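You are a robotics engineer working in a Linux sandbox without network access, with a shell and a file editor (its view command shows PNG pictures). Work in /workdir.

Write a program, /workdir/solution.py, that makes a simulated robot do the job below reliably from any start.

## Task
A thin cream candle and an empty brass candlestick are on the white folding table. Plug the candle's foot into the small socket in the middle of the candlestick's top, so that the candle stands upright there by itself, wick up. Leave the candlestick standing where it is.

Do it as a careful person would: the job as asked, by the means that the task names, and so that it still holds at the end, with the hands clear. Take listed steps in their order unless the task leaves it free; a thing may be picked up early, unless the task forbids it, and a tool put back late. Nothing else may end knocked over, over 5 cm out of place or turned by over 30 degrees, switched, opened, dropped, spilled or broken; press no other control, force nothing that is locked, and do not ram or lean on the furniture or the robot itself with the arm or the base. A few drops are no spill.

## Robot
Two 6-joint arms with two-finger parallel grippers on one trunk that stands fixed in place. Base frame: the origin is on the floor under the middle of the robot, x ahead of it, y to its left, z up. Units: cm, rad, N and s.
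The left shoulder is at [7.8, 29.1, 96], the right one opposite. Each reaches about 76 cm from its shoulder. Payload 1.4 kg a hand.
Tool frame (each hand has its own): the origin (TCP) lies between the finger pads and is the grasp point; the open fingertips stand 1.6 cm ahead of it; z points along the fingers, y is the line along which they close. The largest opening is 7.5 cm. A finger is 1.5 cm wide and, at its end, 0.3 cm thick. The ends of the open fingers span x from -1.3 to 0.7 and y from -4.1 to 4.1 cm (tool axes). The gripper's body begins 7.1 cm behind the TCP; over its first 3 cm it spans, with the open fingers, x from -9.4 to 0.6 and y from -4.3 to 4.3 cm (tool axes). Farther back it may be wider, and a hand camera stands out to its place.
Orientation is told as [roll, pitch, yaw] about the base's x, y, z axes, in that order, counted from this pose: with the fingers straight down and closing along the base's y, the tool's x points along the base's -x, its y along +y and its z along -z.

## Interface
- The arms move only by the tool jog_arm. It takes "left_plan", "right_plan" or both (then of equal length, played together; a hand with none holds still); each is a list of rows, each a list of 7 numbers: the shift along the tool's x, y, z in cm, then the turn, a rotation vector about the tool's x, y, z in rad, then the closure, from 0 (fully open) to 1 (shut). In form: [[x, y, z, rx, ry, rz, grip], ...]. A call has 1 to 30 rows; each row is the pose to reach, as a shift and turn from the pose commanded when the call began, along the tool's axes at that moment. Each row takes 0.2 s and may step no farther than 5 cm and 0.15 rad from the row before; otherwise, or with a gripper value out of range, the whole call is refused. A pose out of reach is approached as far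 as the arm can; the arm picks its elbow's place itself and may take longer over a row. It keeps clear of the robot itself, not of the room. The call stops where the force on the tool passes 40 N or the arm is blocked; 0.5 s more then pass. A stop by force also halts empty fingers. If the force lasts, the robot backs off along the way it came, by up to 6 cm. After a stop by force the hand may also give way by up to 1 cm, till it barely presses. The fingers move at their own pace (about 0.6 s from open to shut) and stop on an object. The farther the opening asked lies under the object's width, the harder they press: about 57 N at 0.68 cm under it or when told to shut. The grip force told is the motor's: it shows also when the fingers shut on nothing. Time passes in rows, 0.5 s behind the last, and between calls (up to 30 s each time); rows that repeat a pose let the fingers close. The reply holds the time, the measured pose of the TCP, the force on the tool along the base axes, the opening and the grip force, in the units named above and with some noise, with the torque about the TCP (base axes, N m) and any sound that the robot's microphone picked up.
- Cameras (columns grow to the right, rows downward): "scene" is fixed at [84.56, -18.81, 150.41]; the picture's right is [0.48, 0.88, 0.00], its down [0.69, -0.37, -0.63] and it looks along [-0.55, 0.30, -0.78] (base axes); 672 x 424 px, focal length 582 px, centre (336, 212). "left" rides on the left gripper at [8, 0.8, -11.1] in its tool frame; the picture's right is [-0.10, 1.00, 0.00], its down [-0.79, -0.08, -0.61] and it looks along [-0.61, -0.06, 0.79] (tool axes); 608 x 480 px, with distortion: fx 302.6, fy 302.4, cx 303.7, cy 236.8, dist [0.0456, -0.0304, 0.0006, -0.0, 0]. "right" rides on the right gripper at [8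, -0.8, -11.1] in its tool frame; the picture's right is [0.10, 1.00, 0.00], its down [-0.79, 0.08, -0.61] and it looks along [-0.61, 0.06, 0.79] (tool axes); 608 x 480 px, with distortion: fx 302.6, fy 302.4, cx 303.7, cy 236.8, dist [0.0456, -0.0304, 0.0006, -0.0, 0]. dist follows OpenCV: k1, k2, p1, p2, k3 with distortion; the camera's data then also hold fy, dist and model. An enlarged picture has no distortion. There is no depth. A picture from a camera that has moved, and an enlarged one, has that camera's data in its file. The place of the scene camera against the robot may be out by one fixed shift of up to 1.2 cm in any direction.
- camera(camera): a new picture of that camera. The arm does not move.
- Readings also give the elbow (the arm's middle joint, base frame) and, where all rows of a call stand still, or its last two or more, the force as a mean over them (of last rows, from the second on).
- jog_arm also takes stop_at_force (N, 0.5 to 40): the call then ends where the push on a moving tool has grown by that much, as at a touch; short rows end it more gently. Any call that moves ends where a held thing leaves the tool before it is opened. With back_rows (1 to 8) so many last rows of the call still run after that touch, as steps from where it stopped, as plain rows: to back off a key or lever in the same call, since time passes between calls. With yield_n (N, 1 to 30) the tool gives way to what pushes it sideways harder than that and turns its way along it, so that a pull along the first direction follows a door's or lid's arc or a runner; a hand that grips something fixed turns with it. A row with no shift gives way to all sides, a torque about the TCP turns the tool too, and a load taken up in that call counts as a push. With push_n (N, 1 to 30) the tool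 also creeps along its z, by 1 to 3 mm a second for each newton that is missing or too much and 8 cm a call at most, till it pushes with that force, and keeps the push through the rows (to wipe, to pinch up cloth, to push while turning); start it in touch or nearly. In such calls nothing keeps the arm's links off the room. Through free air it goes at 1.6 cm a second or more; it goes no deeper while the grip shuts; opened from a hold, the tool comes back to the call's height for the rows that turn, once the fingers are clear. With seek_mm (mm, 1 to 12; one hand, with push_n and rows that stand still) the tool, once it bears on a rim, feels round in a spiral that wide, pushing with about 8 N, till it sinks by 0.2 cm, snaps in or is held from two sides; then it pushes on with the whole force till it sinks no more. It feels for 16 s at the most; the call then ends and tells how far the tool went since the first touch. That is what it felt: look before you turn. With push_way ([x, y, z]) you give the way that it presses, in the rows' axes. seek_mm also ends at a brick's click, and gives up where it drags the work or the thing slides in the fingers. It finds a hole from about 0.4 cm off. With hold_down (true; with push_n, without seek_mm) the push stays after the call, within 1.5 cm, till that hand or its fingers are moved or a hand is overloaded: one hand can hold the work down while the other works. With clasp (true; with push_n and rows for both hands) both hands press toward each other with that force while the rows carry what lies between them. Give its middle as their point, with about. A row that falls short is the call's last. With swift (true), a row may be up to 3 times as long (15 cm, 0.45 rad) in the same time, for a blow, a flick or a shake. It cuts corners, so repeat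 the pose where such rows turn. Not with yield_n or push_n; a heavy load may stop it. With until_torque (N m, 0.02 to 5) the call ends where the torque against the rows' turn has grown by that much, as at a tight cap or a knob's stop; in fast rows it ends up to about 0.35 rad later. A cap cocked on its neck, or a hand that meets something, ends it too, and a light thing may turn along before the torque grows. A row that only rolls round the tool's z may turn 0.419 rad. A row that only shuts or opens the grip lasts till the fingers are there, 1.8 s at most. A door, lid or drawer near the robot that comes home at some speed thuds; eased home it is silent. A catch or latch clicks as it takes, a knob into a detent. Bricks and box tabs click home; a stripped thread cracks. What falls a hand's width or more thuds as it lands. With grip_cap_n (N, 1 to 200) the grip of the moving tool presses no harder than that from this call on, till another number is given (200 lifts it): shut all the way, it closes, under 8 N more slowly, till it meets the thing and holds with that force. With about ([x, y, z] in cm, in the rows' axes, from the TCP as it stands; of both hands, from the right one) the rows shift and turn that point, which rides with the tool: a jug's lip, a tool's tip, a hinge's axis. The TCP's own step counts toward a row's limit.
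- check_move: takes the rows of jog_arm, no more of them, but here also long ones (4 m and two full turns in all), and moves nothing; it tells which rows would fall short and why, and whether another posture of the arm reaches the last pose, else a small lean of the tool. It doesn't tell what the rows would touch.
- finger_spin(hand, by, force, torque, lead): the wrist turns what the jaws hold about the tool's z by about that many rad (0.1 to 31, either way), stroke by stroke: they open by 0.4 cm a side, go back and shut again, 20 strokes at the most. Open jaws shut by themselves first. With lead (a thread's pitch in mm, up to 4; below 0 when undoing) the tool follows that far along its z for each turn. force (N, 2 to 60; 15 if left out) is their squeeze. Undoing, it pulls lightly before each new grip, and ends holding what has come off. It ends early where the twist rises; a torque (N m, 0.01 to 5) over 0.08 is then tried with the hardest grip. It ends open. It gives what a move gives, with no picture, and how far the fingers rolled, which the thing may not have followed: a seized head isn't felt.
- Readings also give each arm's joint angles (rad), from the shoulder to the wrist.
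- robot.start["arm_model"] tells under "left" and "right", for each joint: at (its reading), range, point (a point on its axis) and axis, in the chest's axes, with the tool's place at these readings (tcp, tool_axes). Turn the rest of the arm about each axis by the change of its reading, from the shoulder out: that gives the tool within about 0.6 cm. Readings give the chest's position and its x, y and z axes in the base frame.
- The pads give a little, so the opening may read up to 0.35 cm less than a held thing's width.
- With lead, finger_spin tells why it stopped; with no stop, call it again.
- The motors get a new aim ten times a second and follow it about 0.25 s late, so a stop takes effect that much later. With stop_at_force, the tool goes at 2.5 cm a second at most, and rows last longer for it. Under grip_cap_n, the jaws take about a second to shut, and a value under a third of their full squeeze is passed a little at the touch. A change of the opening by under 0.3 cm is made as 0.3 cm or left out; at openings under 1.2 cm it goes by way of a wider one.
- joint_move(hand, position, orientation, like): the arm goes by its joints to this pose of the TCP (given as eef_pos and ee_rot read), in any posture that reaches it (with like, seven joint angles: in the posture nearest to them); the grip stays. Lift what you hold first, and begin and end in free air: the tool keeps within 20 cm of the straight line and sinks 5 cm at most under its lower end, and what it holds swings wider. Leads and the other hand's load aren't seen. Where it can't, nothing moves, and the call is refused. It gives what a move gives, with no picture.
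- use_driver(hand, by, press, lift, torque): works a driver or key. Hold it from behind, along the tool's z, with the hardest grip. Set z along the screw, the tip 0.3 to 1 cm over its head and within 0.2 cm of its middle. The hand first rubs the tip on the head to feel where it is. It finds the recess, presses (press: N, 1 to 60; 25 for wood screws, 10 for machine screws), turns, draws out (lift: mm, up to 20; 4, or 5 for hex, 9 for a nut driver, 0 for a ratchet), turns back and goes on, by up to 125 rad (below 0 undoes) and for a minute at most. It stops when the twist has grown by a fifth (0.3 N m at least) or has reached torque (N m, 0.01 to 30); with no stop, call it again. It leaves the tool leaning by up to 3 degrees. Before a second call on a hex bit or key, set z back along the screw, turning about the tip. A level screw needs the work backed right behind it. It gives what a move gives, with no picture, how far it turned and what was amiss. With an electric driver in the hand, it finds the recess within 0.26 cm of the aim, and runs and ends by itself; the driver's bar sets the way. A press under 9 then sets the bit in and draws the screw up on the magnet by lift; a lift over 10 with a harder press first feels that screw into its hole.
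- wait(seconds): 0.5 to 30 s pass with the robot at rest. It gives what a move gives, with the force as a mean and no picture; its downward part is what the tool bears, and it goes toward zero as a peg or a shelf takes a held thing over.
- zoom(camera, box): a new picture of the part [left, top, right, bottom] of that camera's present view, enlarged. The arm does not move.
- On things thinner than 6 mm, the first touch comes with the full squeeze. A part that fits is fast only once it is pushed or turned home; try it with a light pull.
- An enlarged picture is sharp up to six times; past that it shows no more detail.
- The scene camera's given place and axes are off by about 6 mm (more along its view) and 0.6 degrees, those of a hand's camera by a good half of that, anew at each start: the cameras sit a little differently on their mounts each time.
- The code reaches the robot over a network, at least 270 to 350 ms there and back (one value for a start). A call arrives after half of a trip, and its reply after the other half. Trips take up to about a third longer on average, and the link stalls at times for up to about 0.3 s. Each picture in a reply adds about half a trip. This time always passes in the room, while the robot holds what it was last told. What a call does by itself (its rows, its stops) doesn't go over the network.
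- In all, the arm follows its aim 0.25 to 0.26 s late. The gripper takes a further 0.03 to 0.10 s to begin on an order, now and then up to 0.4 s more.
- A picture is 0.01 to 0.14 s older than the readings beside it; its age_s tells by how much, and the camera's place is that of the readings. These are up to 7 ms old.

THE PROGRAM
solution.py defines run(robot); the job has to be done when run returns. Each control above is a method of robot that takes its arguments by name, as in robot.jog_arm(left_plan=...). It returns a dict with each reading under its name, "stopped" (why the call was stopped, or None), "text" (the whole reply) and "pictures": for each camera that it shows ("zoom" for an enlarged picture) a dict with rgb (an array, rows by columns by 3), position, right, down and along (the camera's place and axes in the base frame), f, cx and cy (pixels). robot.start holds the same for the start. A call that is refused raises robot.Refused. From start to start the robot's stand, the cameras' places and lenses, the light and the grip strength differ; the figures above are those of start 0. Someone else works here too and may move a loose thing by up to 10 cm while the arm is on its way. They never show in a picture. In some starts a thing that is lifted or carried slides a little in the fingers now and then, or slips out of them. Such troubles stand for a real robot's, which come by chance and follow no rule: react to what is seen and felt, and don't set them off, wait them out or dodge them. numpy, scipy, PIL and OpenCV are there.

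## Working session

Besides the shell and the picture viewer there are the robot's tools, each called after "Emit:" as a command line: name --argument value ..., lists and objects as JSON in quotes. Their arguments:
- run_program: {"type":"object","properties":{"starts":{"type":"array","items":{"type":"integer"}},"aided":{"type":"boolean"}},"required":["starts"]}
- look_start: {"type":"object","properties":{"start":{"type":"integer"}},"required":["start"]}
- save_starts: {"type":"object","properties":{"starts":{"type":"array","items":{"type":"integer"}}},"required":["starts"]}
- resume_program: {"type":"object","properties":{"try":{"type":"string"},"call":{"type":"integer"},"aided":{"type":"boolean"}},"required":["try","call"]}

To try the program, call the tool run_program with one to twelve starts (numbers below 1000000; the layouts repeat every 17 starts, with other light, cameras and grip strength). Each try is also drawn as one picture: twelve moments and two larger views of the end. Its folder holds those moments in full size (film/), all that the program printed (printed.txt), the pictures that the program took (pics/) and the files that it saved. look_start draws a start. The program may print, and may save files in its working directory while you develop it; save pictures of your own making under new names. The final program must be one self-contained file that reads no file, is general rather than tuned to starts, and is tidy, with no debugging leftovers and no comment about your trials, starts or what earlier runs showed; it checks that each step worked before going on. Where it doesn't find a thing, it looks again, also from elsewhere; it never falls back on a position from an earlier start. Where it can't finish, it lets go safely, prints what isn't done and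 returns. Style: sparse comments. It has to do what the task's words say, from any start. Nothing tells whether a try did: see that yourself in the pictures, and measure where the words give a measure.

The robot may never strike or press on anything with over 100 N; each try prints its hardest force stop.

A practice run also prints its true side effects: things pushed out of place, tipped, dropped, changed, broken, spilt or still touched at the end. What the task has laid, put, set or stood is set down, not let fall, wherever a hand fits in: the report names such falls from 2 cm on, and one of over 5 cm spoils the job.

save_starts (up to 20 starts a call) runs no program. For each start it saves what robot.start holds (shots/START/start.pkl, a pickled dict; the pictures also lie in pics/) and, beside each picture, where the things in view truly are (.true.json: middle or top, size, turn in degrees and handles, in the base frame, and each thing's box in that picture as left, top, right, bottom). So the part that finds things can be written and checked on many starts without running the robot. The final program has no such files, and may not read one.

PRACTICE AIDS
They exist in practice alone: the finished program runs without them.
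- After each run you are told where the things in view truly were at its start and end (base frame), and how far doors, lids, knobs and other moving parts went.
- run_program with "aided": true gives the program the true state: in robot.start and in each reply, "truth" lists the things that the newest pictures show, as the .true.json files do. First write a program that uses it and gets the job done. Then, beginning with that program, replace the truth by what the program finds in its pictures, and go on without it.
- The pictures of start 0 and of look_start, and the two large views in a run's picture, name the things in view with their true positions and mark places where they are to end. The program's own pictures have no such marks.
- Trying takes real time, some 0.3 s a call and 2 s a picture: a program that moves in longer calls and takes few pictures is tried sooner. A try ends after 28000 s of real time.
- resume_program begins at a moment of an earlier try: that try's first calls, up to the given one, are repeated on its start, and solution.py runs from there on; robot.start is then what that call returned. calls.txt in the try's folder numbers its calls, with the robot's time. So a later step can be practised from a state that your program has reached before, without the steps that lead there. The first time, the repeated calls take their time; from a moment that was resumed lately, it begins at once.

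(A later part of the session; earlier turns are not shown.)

```bash
cd /workdir/dev; cat see.py; cat kin.py
```

```text
import cv2
from kin import *

TABLE_Z = 76.0
RADIUS, LENGTH = 1.0, 9.5
STICK_HEIGHT, BORE_RADIUS, BORE_DEPTH = 14.7, 1.07, 1.9
# Profiles as (radius, height); the candle's origin is its foot, the candlestick's the middle of its rim.
CANDLE = np.array([(0, 0), (0.84, 0), (0.99, 0.15), (0.99, 9.35), (0.84, 9.5), (0, 9.5)])
STICK = np.array([(0, 0), (3.47, 0), (3.47, 0.8), (0.85, 2.05), (1.34, 6.0), (0.76, 10.03),
                  (1.75, 12.53), (1.36, 12.53), (1.36, 14.7), (0, 14.7)]) - (0, STICK_HEIGHT)


def rows_unit(v):
    return v / np.maximum(np.linalg.norm(v, axis=-1, keepdims=True), 1e-9)


def turn_onto(a, b):
    across = np.cross(a, b)
    return rot(unit(across) * np.arctan2(np.linalg.norm(across), a @ b))


def blur(image, sigma):
    return cv2.GaussianBlur(image.astype(np.float32), (0, 0), sigma)


def ramp(values, low, high):
    return np.clip((values - low) / (high - low), 0, 1).astype(np.float32)


def sample(image, uv):
    flat = np.asarray(uv, np.float32).reshape(-1, uv.shape[-2], 2)
    out = cv2.remap(image, flat[..., 0], flat[..., 1], cv2.INTER_LINEAR, borderMode=cv2.BORDER_REPLICATE)
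    return out.reshape(uv.shape[:-1] + image.shape[2:])


class Lens:
    def __init__(self, picture):
        self.pos = np.array(picture["position"], float)
        axes = np.array([picture["right"], picture["down"], picture["along"]], float).T
        self.axes = Rotation.from_matrix(axes).as_matrix()
        self.f = np.array([picture["f"], picture.get("fy", picture["f"])])
        self.centre = np.array([picture["cx"], picture["cy"]]) - 0.5
        self.dist = np.array(picture.get("dist", np.zeros(5)), float)
        self.size = np.array(np.shape(picture["rgb"])[1::-1])

    def project(self, points):
        local = (np.asarray(points) - self.pos) @ self.axes
        xy = local[..., :2] / np.maximum(local[..., 2:], 0.1)
        r2 = np.minimum((xy ** 2).sum(-1, keepdims=True), 2.0)
        return xy * (1 + self.dist[0] * r2 + self.dist[1] * r2 ** 2) * self.f + self.centre

    def shows(self, uv, margin=3):
        return ((uv >= margin) & (uv <= self.size - 1 - margin)).all(-1)

    def scale(self, point):
        return self.f[0] / max((point - self.pos) @ self.axes[:, 2], 1.0)


class View(Lens):
    """A picture with its colour classes, taken against the white that it shows."""

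    def __init__(self, picture):
        super().__init__(picture)
        rgb = blur(np.asarray(picture["rgb"]), 0.8)
        pale = (rgb.min(2) > 0.68 * rgb.max(2)) & (rgb.mean(2) > 90)
        rgb = rgb / (np.median(rgb[pale], axis=0) if pale.sum() > 500 else 180.0)
        r, g, b = np.moveaxis(rgb, 2, 0)
        self.light = rgb.mean(2).astype(np.float32)
        self.tone = np.dstack([self.light, 2.5 * (g - b), 1.5 * (r - g)]).astype(np.float32)
        red, yellow = np.log((r + 0.05) / (g + 0.05)), np.log((g + 0.05) / (b + 0.05))
        self.brass = ramp(yellow - 0.8 * red, 0.17, 0.4)
        self.pale = ramp(np.abs(red + yellow), 0.42, 0.3) * ramp(self.light, 0.35, 0.5)
        self.warmth = (yellow - 0.4 * red).astype(np.float32)
        self.floor = ramp(red, 0.15, 0.25) * ramp(self.light, 0.3, 0.4) * (1 - self.brass)
        self.cream = ramp(blur(self.warmth, 1.0), 0.015, 0.055) * self.pale


def outline(profile, origin, axis, eye, gap):
    """Points of a turned shape's silhouette and their outward normals."""
    height = (eye - origin) @ axis
    front = unit(eye - origin - height * axis)
    away = (eye - origin) @ front
    r, h = profile.T
    dr, dh = np.diff(r), np.diff(h)
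    marks = []
    for i in range(len(dr)):
        count = int(np.hypot(dr[i], dh[i]) / gap)
        if dh[i] > 0 and count:
            cos = (r[i] - dr[i] * (h[i] - height) / dh[i]) / away
            if abs(cos) < 1:
                marks += [(i, (k + 0.5) / count, side * np.arccos(cos), 0) for k in range(count) for side in (1, -1)]
        if i and dr[i - 1] * dh[i] > dh[i - 1] * dr[i]:
            angles = np.linspace(-np.pi, np.pi, int(2 * np.pi * r[i] / gap), endpoint=False)
            facing = [dh[j] * (away * np.cos(angles) - r[i]) - dr[j] * (height - h[i]) for j in (i - 1, i)]
            marks += [(i, 0, angle, 1) for angle in angles[facing[0] * facing[1] < 0]]
    i, part, angle, ring = np.array(marks).T[:, :, None]
    i = i.astype(int)
    radial = np.cos(angle) * front + np.sin(angle) * np.cross(axis, front)
    points = origin + radial * (r[i] + part * dr[i]) + axis * (h[i] + part * dh[i])
    rays = rows_unit(points - eye)
    normals = rows_unit(np.cross(np.where(ring > 0, np.cross(axis, radial), radial * dr[i] + axis * dh[i]), rays))
    faces = [rows_unit(radial * dh[j] - axis * dr[j]) for j in (i, i - 1)]
    normals *= np.sign((normals * (faces[0] + ring * faces[1])).sum(1, keepdims=True))
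    probes = (points + 0.08 * normals - origin)[:, None] + rays[:, None] * np.linspace(-12, 12, 97)[:, None]
    level = probes @ axis
    solid = np.interp(level, h + 1e-6 * np.arange(len(h)), r, left=0, right=0)
    free = ((probes ** 2).sum(-1) - level ** 2 >= solid ** 2).all(1)
    return points[free], normals[free]


def flat_outline(view, points, normals):
    uv = view.project(points)
    return uv, rows_unit(view.project(points + 0.01 * normals) - uv)


def match(view, profile, guesses, reach, turn, sizes):
    """Best placing of the silhouette near the guesses: shifted by `reach` cm, turned and resized in the picture."""
    brass = profile is STICK
    middle = guesses[0][0] + guesses[0][1] * (0 if brass else 4)
    shrink = min(1.0, (10 if brass else 14) / view.scale(middle))
    pixel = shrink * view.scale(middle)
    tone, area = (cv2.resize(m, None, fx=shrink, fy=shrink, interpolation=cv2.INTER_AREA)
                  for m in (view.tone, view.brass if brass else view.cream))
    gx, gy = (cv2.Sobel(blur(tone, 0.6), cv2.CV_32F, *d) / 8 for d in ((1, 0), (0, 1)))
    span = int(reach * pixel) + 1
    pad = 2 * span + 1
    edge_maps = []
    for angle in np.arange(8) * np.pi / 8:
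        across = np.linalg.norm(gx * np.cos(angle) + gy * np.sin(angle), axis=2)
        along = np.linalg.norm(gy * np.cos(angle) - gx * np.sin(angle), axis=2)
        edge = blur(np.maximum(across - along, 0) / (across + 0.02), 0.6)
        edge_maps.append(np.pad(edge * (0.5 if brass else 1.0), pad, constant_values=0.15))
    inner, outer = np.pad(0.5 * area, pad, constant_values=0.25), np.pad(-0.5 * area, pad)
    limit = np.array(area.shape[::-1]) + span

    def add(total, maps, spots):
        for image, (u, v) in zip(maps, np.clip(np.rint(spots), -span - 1, limit).astype(int) + pad):
            total += image[v - span:v + span + 1, u - span:u + span + 1]

    grid = np.arange(-span, span + 1) / span
    off_centre = 0.03 * (grid[:, None] ** 2 + grid ** 2)
    best = (-np.inf,)
    for origin, axis in guesses:
        points, normals = outline(profile, origin, axis, view.pos, 0.35)
        sight = unit(middle - view.pos)
        for angle in np.linspace(-turn, turn, 2 * int(np.ceil(turn / 0.035)) + 1):
            spin = rot(sight * angle)
            for size in sizes:
                centre = view.pos + (middle - view.pos) / size
                uv, n = flat_outline(view, centre + (points - middle) @ spin.T, normals @ spin.T)
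                uv = (uv + 0.5) * shrink - 0.5
                bins = np.rint(np.arctan2(n[:, 1], n[:, 0]) * 8 / np.pi).astype(int) % 8
                total = np.zeros((pad, pad), np.float32)
                add(total, [edge_maps[b] for b in bins], uv)
                add(total, [inner] * len(uv), uv - n * max(1.5, 0.25 * pixel))
                add(total, [outer] * len(uv), uv + n * max(1.5, 0.25 * pixel))
                total = total / len(uv) - off_centre
                v, u = np.unravel_index(total.argmax(), total.shape)
                if total[v, u] > best[0]:
                    shift = view.axes[:, :2] @ (u - span, v - span) / (pixel * size)
                    best = (total[v, u], centre + shift + spin @ (origin - middle), spin @ axis)
    return best[1:]


def find_edges(view, uv, n, width, brass_depth):
    """The strongest edge along each normal: its offset in pixels and its strength."""
    steps = np.arange(-width - 1, width + 1.01, 0.5)
    lines = uv[:, None] + n[:, None] * steps[:, None]
    spread = [lines + k * (n[:, ::-1] * (1, -1))[:, None] for k in (-3, -1.5, 0, 1.5, 3)]
    tone = np.mean([sample(view.tone, s) for s in spread], 0)
    strength = np.linalg.norm(tone[:, 2:] - tone[:, :-2], axis=2)
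    if brass_depth:
        drop = sample(view.brass, lines - brass_depth * n[:, None]) - sample(view.brass, lines + 3 * n[:, None])
        strength *= 0.05 + ramp(drop[:, 1:-1], 0.0, 0.6)
    rows = np.arange(len(uv))
    peak = (strength * np.exp(-0.4 * (steps[1:-1] / width) ** 2))[:, 1:-1].argmax(1) + 1
    a, b, c = (strength[rows, peak + k] for k in (-1, 0, 1))
    offset = steps[peak + 1] + 0.5 * np.clip(0.5 * (a - c) / np.minimum(a - 2 * b + c, -1e-6), -1, 1)
    return offset, b * (b >= np.maximum(a, c) * 0.98)


class Fit:
    """A shape's pose in one picture, refined on its edges, with the share of the outline that was met."""

    def __init__(self, view, profile, origin, axis, tilt_slack=0.15):
        self.view, self.origin, self.axis = view, origin, axis
        brass = profile is STICK
        scale = view.scale(origin)
        across = np.linalg.svd(axis[None])[2][1:]
        prior = np.array([1 / 2.0] * 3 + [1 / tilt_slack] * 2) ** 2
        moved = np.zeros(5)
        self.met = self.level = self.side = np.zeros(0)
        for width in (0.3 * scale, 0.2 * scale, 0.1 * scale, 0, 0):
            width = max(np.rint(width), 2.5)
            points, normals = outline(profile, self.origin, self.axis, view.pos, min(0.14, 8 / scale))
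            uv, n = flat_outline(view, points, normals)
            seen = view.shows(uv, 5)
            if seen.sum() < 12:
                self.met = self.level = self.side = np.zeros(0)
                return
            points, normals, uv, n = points[seen], normals[seen], uv[seen], n[seen]
            offset, strength = find_edges(view, uv, n, width, brass * max(3, 0.25 * scale))
            motions = list(np.eye(3)) + [np.cross(a, points - self.origin) for a in across]
            jac = np.array([((view.project(points + 1e-3 * m) - uv) * n).sum(1) / 1e-3 for m in motions]).T
            trust = ramp(strength, 0.0, 0.08 if brass else 0.025)
            step = np.zeros(5)
            for spread in np.geomspace(width / 2, max(0.5, width / 8), 8):
                weight = 0.5 * trust / (1 + ((offset - jac @ step) / spread) ** 2) ** 2
                normal = jac.T @ (jac * weight[:, None]) + np.diag(prior)
                step = np.linalg.solve(normal, jac.T @ (weight * offset) - prior * moved)
            moved += step
            self.level = (points - self.origin) @ self.axis
            self.origin, self.axis = self.origin + step[:3], rot(step[3:] @ across) @ self.axis
        self.met = (np.abs(offset - jac @ step) < max(1.0, (0.06 if brass else 0.035) * scale)) & (trust > 0.35)
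        self.side = normals @ unit(np.cross(self.axis, self.origin - view.pos))
        self.colour = sample(view.brass if brass else view.cream, (uv - n * max(2, 0.3 * scale))[None])[0]

    def share(self, low=-np.inf, high=np.inf, part="sides"):
        """Met share of the outline between two heights: of the worse long side, or of the end."""
        band = (self.level >= low) & (self.level <= high)
        groups = [abs(self.side) < 0.85] if part == "end" else [self.side > 0.85, self.side < -0.85]
        return min(self.met[band & g].mean() if (band & g).sum() >= 4 else 0.0 for g in groups)

    def tint(self, low=-np.inf, high=np.inf):
        band = (self.level >= low) & (self.level <= high)
        return self.colour[band].mean() if band.any() else 0.0


def fit_stick(view, top, axis=UP, reach=3.0, turn=0.12, sizes=(0.92, 1.0, 1.08), tilt_slack=0.1):
    return Fit(view, STICK, *match(view, STICK, [(top, axis)], reach, turn, sizes), tilt_slack)


def fit_candle(view, guesses, reach=2.0, turn=0.1, sizes=(0.93, 1.0, 1.07), tilt_slack=0.15):
    return Fit(view, CANDLE, *match(view, CANDLE, guesses, reach, turn, sizes), tilt_slack)


def table_grid(step, z):
    x, y = np.meshgrid(np.arange(30, 100, step), np.arange(-45, 45, step), indexing="ij")
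    return np.dstack([x, y, np.full_like(x, z)])


def peaks(score, count, apart, floor):
    score = score.copy()
    for _ in range(count):
        i, j = np.unravel_index(score.argmax(), score.shape)
        if score[i, j] < floor:
            return
        yield i, j
        score[max(0, i - apart):i + apart, max(0, j - apart):j + apart] = -np.inf


def stick_candidates(view):
    """Rim positions at which the picture has a brass column with nothing like it to either side."""
    found = []
    for drop in (0.0, -3.0, 3.0):
        tops = table_grid(0.6, TABLE_Z + STICK_HEIGHT + drop)
        side = rows_unit(np.cross(tops - view.pos, UP))
        score = np.zeros(tops.shape[:2])
        levels = (-0.5, -1.5, -2.5, -3.5, -5.5, -7, -8.5, -10, -11.5, -14)
        for level in levels:
            radius = np.interp(level, STICK[:, 1], STICK[:, 0])
            spots = [view.project(tops + UP * level + side * k) for k in (-radius / 2, radius / 2, -radius - 1.2, radius + 1.2)]
            a, b, c, d = (sample(view.brass, s) * view.shows(s) for s in spots)
            score += ((a + b) - (c + d)) / (2 * len(levels))
        found += [(score[p] - 0.01 * abs(drop), tops[p]) for p in peaks(score, 2, 10, 0.35)]
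    return [top for _, top in sorted(found, key=lambda f: -f[0])[:3]]


def candle_candidates(view):
    """(foot, axis) of cream bars lying on the white table; which end is which is still open."""
    step = 0.25
    grid = table_grid(step, TABLE_Z + RADIUS)
    uv = view.project(grid)
    pale = sample(view.pale, uv) * view.shows(uv)
    warmth = sample(view.warmth, uv)
    around = blur(warmth * pale, 16) / (blur(pale, 16) + 1e-3)
    cream = np.clip((warmth - around) / 0.05, -0.3, 1) * pale
    i, j = np.meshgrid(*[np.arange(-30, 31) * step] * 2, indexing="ij")
    scores = []
    angles = np.arange(18) * np.pi / 18
    for angle in angles:
        u, v = i * np.cos(angle) + j * np.sin(angle), j * np.cos(angle) - i * np.sin(angle)
        parts = [(abs(u) < 4.3) & (abs(v) < 0.7), (abs(u) < 4.3) & (abs(v - 2.6) < 0.6), (abs(u) < 4.3) & (abs(v + 2.6) < 0.6),
                 (abs(abs(u) - 6.3) < 0.8) & (abs(v) < 0.7)]
        bar, left, right, ends = (cv2.filter2D(cream, -1, (p / p.sum()).astype(np.float32)) for p in parts)
        scores.append(bar - np.maximum(np.maximum(left, right), 0) - 0.5 * np.maximum(ends, 0))
    scores = np.array(scores)
    found = []
    for p in peaks(scores.max(0) * ramp(blur(pale, 16), 0.25, 0.5), 3, 20, 0.25):
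        angle = angles[scores[:, p[0], p[1]].argmax()]
        axis = np.array([np.cos(angle), np.sin(angle), 0.0])
        found.append((grid[p] - axis * LENGTH / 2, axis))
    return found


def wick_sign(fit):
    """+1 if the wick is at the end the fit's axis points to, -1 if at the other, 0 if the picture doesn't tell."""
    view = fit.view
    scale = view.scale(fit.origin)
    size = 2 * int(0.2 * scale) + 3
    closed = cv2.morphologyEx(view.light, cv2.MORPH_CLOSE, np.ones((size, size), np.uint8))
    thin_dark = (closed - view.light) / (closed + 0.1)
    wick, bare = [], []
    for end, out in ((fit.origin + fit.axis * LENGTH, fit.axis), (fit.origin, -fit.axis)):
        sight = unit(end - view.pos)
        side = unit(np.cross(out, sight))
        spots = end + out * np.linspace(0.15, 0.85, 8)[:, None, None] + side * np.linspace(-0.25, 0.25, 11)[:, None]
        uv = view.project(spots)
        dark = np.sort((sample(thin_dark, uv) * view.shows(uv)).max(1))[-2]
        wick.append(dark)
        bare.append(dark < 0.08 and out @ sight < 0.3 and view.shows(uv).all() and sample(view.pale, uv).mean() > 0.9)
    if max(wick) > max(0.16, 2.5 * min(wick)):
        return 1 if wick[0] > wick[1] else -1
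    return int(bare[1]) - int(bare[0]) if scale > 14 else 0
import numpy as np
from scipy.spatial.transform import Rotation

UP = np.array([0.0, 0.0, 1.0])
TOOL_DOWN = np.diag([-1.0, 1.0, -1.0])


def unit(v):
    v = np.asarray(v, float)
    return v / max(np.linalg.norm(v), 1e-12)


def rot(vec):
    return Rotation.from_rotvec(np.asarray(vec, float)).as_matrix()


def rotvec(matrix):
    return Rotation.from_matrix(matrix).as_rotvec()


def wrap(angle):
    return (angle + np.pi) % (2 * np.pi) - np.pi


class Kinematics:
    """Closed-form model of one arm: base yaw, three pitch joints, wrist yaw and roll."""

    def __init__(self, model, chest):
        keep = [0, 1, 3, 4, 5, 6]
        self.at = np.array(model["at"])[keep]
        self.range = np.array(model["range"])[keep]
        self.points = np.array(model["point"])[keep] + chest
        self.axes = np.array([unit(a) for a in np.array(model["axis"])[keep]])
        self.tcp = np.array(model["tcp"]) + chest
        self.tool = Rotation.from_matrix(np.array(model["tool_axes"]).T).as_matrix()
        p, a = self.points, self.axes
        self.base = p[0].copy()
        wrist = p[4] + a[4] * ((p[5] - p[4]) @ a[4])
        self.wrist_in_tool = self.tool.T @ (wrist - self.tcp)
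        out = np.cross(a[1], UP)
        self.shoulder = np.array([(p[1] - p[0]) @ out, p[1][2]])
        self.links = [np.linalg.norm(v) for v in (p[2] - p[1], p[3] - p[2], wrist - p[3])]
        self.signs = np.array([np.sign(a[0][2]), 1, 1, 1, 1, 1.0])
        self.zero = np.zeros(6)
        raw = self.angles(self.tcp, self.tool)[0]
        for joint in (4, 5):
            q = self.at.copy()
            q[joint] += 0.05
            self.signs[joint] = np.sign(wrap(self.angles(*self.forward(q))[0] - raw)[joint])
        self.zero = self.at - self.signs * raw

    def forward(self, q):
        turn, shift = np.eye(3), np.zeros(3)
        for point, axis, change in zip(self.points, self.axes, np.asarray(q) - self.at):
            step = rot(axis * change)
            shift = shift + turn @ (point - step @ point)
            turn = turn @ step
        return turn @ self.tcp + shift, turn @ self.tool

    def link_ends(self, q):
        yaw, lift, bend = ((q - self.zero) * self.signs)[:3]
        out = np.array([np.cos(yaw), np.sin(yaw), 0.0])
        shoulder = self.base * (1, 1, 0) + out * self.shoulder[0] + UP * self.shoulder[1]
        elbow = shoulder + self.links[0] * (out * np.cos(lift) - UP * np.sin(lift))
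        return elbow, elbow + self.links[1] * (out * np.cos(lift + bend) - UP * np.sin(lift + bend))

    def angles(self, pos, axes):
        wrist = pos + axes @ self.wrist_in_tool
        yaw = np.arctan2(wrist[1] - self.base[1], wrist[0] - self.base[0])
        out = np.array([np.cos(yaw), np.sin(yaw), 0.0])
        side = np.array([-out[1], out[0], 0.0])
        z = axes[:, 2]
        swing = np.arcsin(np.clip(z @ side, -1, 1))
        pitch = np.arctan2(-z[2], z @ out)
        under = -np.sin(pitch) * out - np.cos(pitch) * UP
        roll = np.arctan2(axes[:, 1] @ under, axes[:, 0] @ under)
        upper, fore, hand = self.links
        reach = (wrist - self.base) @ out - hand * np.cos(pitch) - self.shoulder[0]
        rise = wrist[2] + hand * np.sin(pitch) - self.shoulder[1]
        span = np.hypot(reach, rise)
        bend = np.arccos(np.clip((span ** 2 - upper ** 2 - fore ** 2) / (2 * upper * fore), -1, 1))
        lift = -np.arctan2(rise, reach) - np.arctan2(fore * np.sin(bend), upper + fore * np.cos(bend))
        return np.array([yaw, lift, bend, pitch - lift - bend, swing, roll]), upper + fore - span

    def inverse(self, pos, axes):
        """Joint angles, spare reach (cm) and the least room to a joint limit (rad)."""
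        raw, spare = self.angles(pos, axes)
        middle = self.range.mean(1)
        q = middle + wrap(self.zero + self.signs * raw - middle)
        return q, spare, np.minimum(q - self.range[:, 0], self.range[:, 1] - q).min()
```

View /workdir/runs/007_start0/film.png

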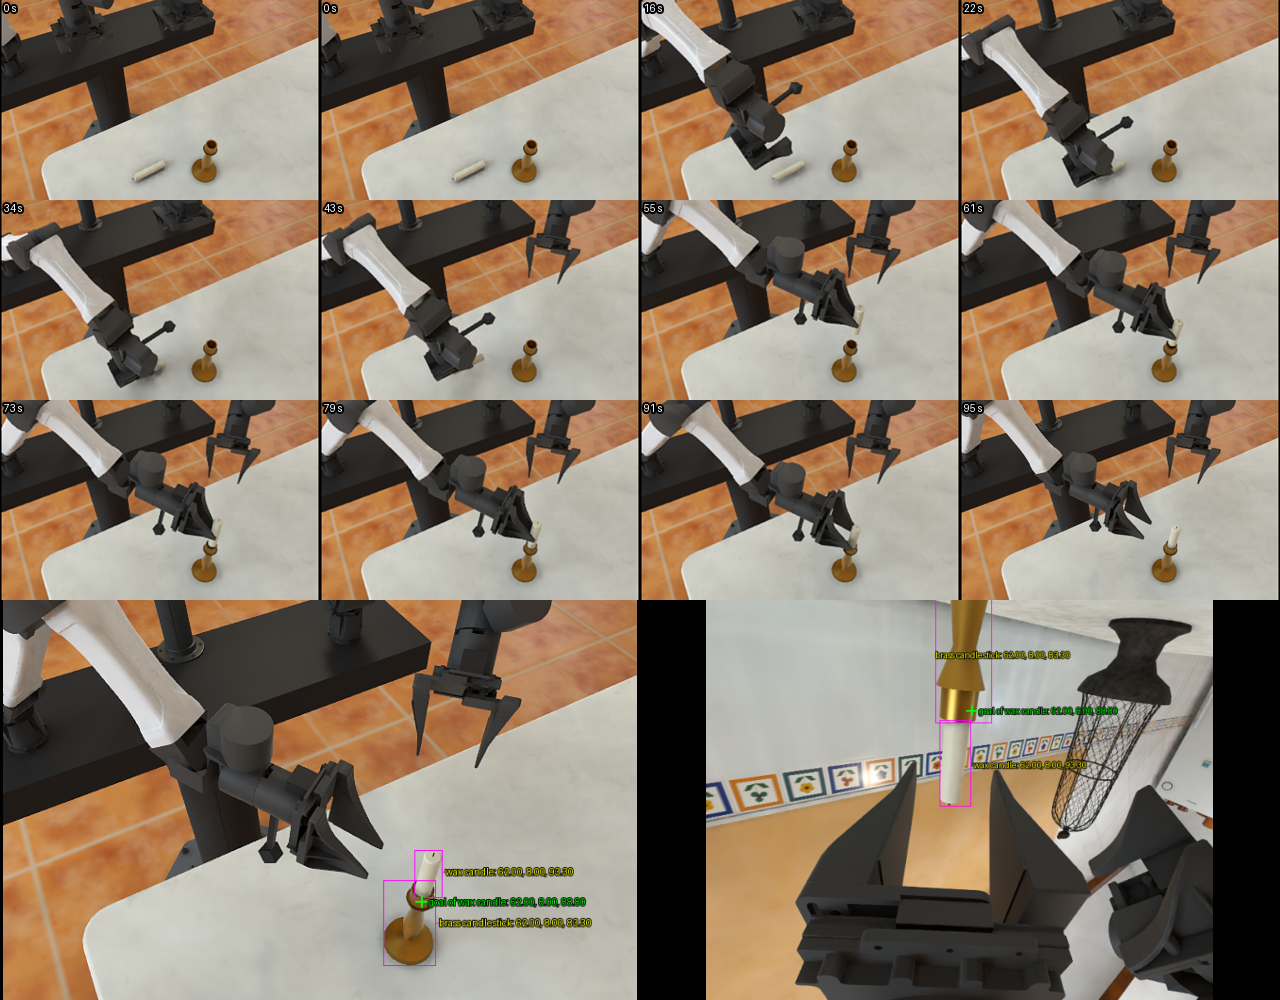

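```bash
cd /workdir/dev; sed -n 292,324p act.py; cat util.py fits.py; cat ../runs/007_start0/calls.txt | head -70
```

```text
                break
        if not (stick and candle):
            raise LookupError("can't find the " + ("candle on the table" if stick else "candlestick standing on the table"))
        trace("survey", self.rim, candle)
        return candle

    # Moving

    def clearance(self, arm, q, others=None):
        """Least gap (cm) of the arm to the table, the candlestick and the other arm."""
        body = arm.spheres(q)
        hand = body[:len(HAND_SPHERES)]
        gaps = [(hand[:, 2] - hand[:, 3]).min() - TABLE_Z, (body[:, 2] - body[:, 3]).min() - TABLE_Z + 3]
        if self.rim is not None:
            aside = np.linalg.norm(body[:, :2] - self.rim[:2], axis=1)
            for radius, top in ((1.8, self.rim[2]), (3.6, TABLE_Z + 1.5)):
                gaps.append((np.hypot(np.maximum(aside - radius, 0), np.maximum(body[:, 2] - top, 0)) - body[:, 3]).min())
        if others is not None:
            apart = np.linalg.norm(body[:, None, :3] - others[:, :3], axis=2) - body[:, 3:] - others[:, 3]
            gaps.append(apart.min() - 2)
        return min(gaps)

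    def travel(self, arm, pos, axes, width=None):
        """Long move by the joints, by way of a detour where the direct path isn't clear."""
        goal = arm.joints(pos, axes)
        others = self.other(arm).spheres(self.other(arm).q)
        ends = [min(3.0, self.clearance(arm, q, others) - 0.3) for q in (arm.q, goal)]

        def margin(corners):
            fine = np.vstack([np.linspace(a, b, 10) for a, b in zip(corners, corners[1:])])
            wanted = np.interp(np.linspace(0, 1, len(fine)), (0, 0.3, 0.7, 1), (ends[0], 3, 3, ends[1]))
            return min(self.clearance(arm, q, others) - w for q, w in zip(fine, wanted))

import pickle, numpy as np, cv2, glob
def load(run):
    path=glob.glob(f'/workdir/runs/{run}*/log.pkl')[0]
    out=[]
    with open(path,'rb') as f:
        while True:
            try: out.append(pickle.load(f))
            except EOFError: return out
def pics(run):
    return [(i,n if n!='zoom' else kw['camera']+'Z',p,r) for i,(c,kw,r) in enumerate(load(run)) for n,p in (r.get('pictures') or {}).items()]
def sheet(ims,path,cols=3,scale=1.0,labels=None):
    H=max(i.shape[0] for i in ims);W=max(i.shape[1] for i in ims)
    rows=(len(ims)+cols-1)//cols
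    out=np.zeros((rows*H,cols*W,3),np.uint8)
    for k,i in enumerate(ims):
        if i.ndim==2: i=np.dstack([i]*3)
        i=np.ascontiguousarray(np.clip(i,0,255).astype(np.uint8)[:,:,::-1])
        if labels: cv2.putText(i,str(labels[k]),(4,int(16/scale)),0,0.55/scale,(0,160,0),int(np.ceil(1.5/scale)))
        out[k//cols*H:k//cols*H+i.shape[0],k%cols*W:k%cols*W+i.shape[1]]=i
    if scale!=1: out=cv2.resize(out,None,fx=scale,fy=scale,interpolation=cv2.INTER_AREA)
    cv2.imwrite('/workdir/pics/'+path,out)
import sys
from util import *
run=sys.argv[1]; want=[int(a) for a in sys.argv[2:]]
F=[]
with open(glob.glob(f'/workdir/runs/{run}*/fits.pkl')[0],'rb') as f:
    while True:
        try: F.append(pickle.load(f))
        except EOFError: break
P={i:(n,p) for i,n,p,r in pics(run)}
ims=[];lab=[]
for i in want:
    n,p=P[i]; im=p['rgb'].copy()
    for k,text,uv in F:
        if max(j for j in P if j<=k)==i:
            for u in uv: cv2.circle(im,tuple(int(round(x)) for x in np.clip(u,-9999,9999)),1,(255,0,0) if 'candle' in text else (0,0,255),-1)
    ims.append(im); lab.append(f'{i} {n}')
sheet(ims,'a.png',cols=min(4,len(ims)),scale=.62 if len(ims)>2 else 1,labels=lab)
1 0.2 s camera
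2 1.4 s zoom
3 2.2 s zoom
4 3.1 s zoom
5 4.8 s zoom
6 8.6 s jog_arm
7 9.0 s camera
8 9.9 s zoom
9 16.2 s jog_arm
10 17.7 s jog_arm
11 18.1 s camera
12 19.0 s zoom
13 21.6 s jog_arm
14 23.1 s jog_arm
15 24.7 s jog_arm
16 25.1 s camera
17 27.3 s jog_arm
18 28.8 s jog_arm
19 29.2 s camera
20 33.9 s jog_arm
21 35.6 s jog_arm
22 37.6 s jog_arm
23 38.0 s camera
24 42.7 s jog_arm
25 43.1 s zoom
26 49.3 s jog_arm
27 51.9 s jog_arm
28 52.4 s camera
29 55.2 s jog_arm
30 55.5 s zoom
31 56.2 s zoom
32 59.2 s jog_arm
33 60.7 s jog_arm
34 62.2 s jog_arm
35 62.6 s zoom
36 63.3 s zoom
37 65.4 s jog_arm
38 67.0 s jog_arm
39 68.5 s jog_arm
40 69.0 s zoom
41 69.7 s zoom
42 71.8 s jog_arm
43 73.3 s jog_arm
44 74.8 s jog_arm
45 75.2 s zoom
46 75.8 s zoom
47 78.5 s jog_arm
48 78.9 s zoom
49 81.3 s jog_arm
50 81.8 s zoom
51 84.0 s jog_arm
52 84.3 s zoom
53 86.2 s jog_arm
54 86.6 s zoom
55 88.4 s jog_arm
56 88.8 s zoom
57 90.8 s jog_arm
58 91.2 s zoom
59 94.4 s jog_arm
60 94.8 s zoom
```

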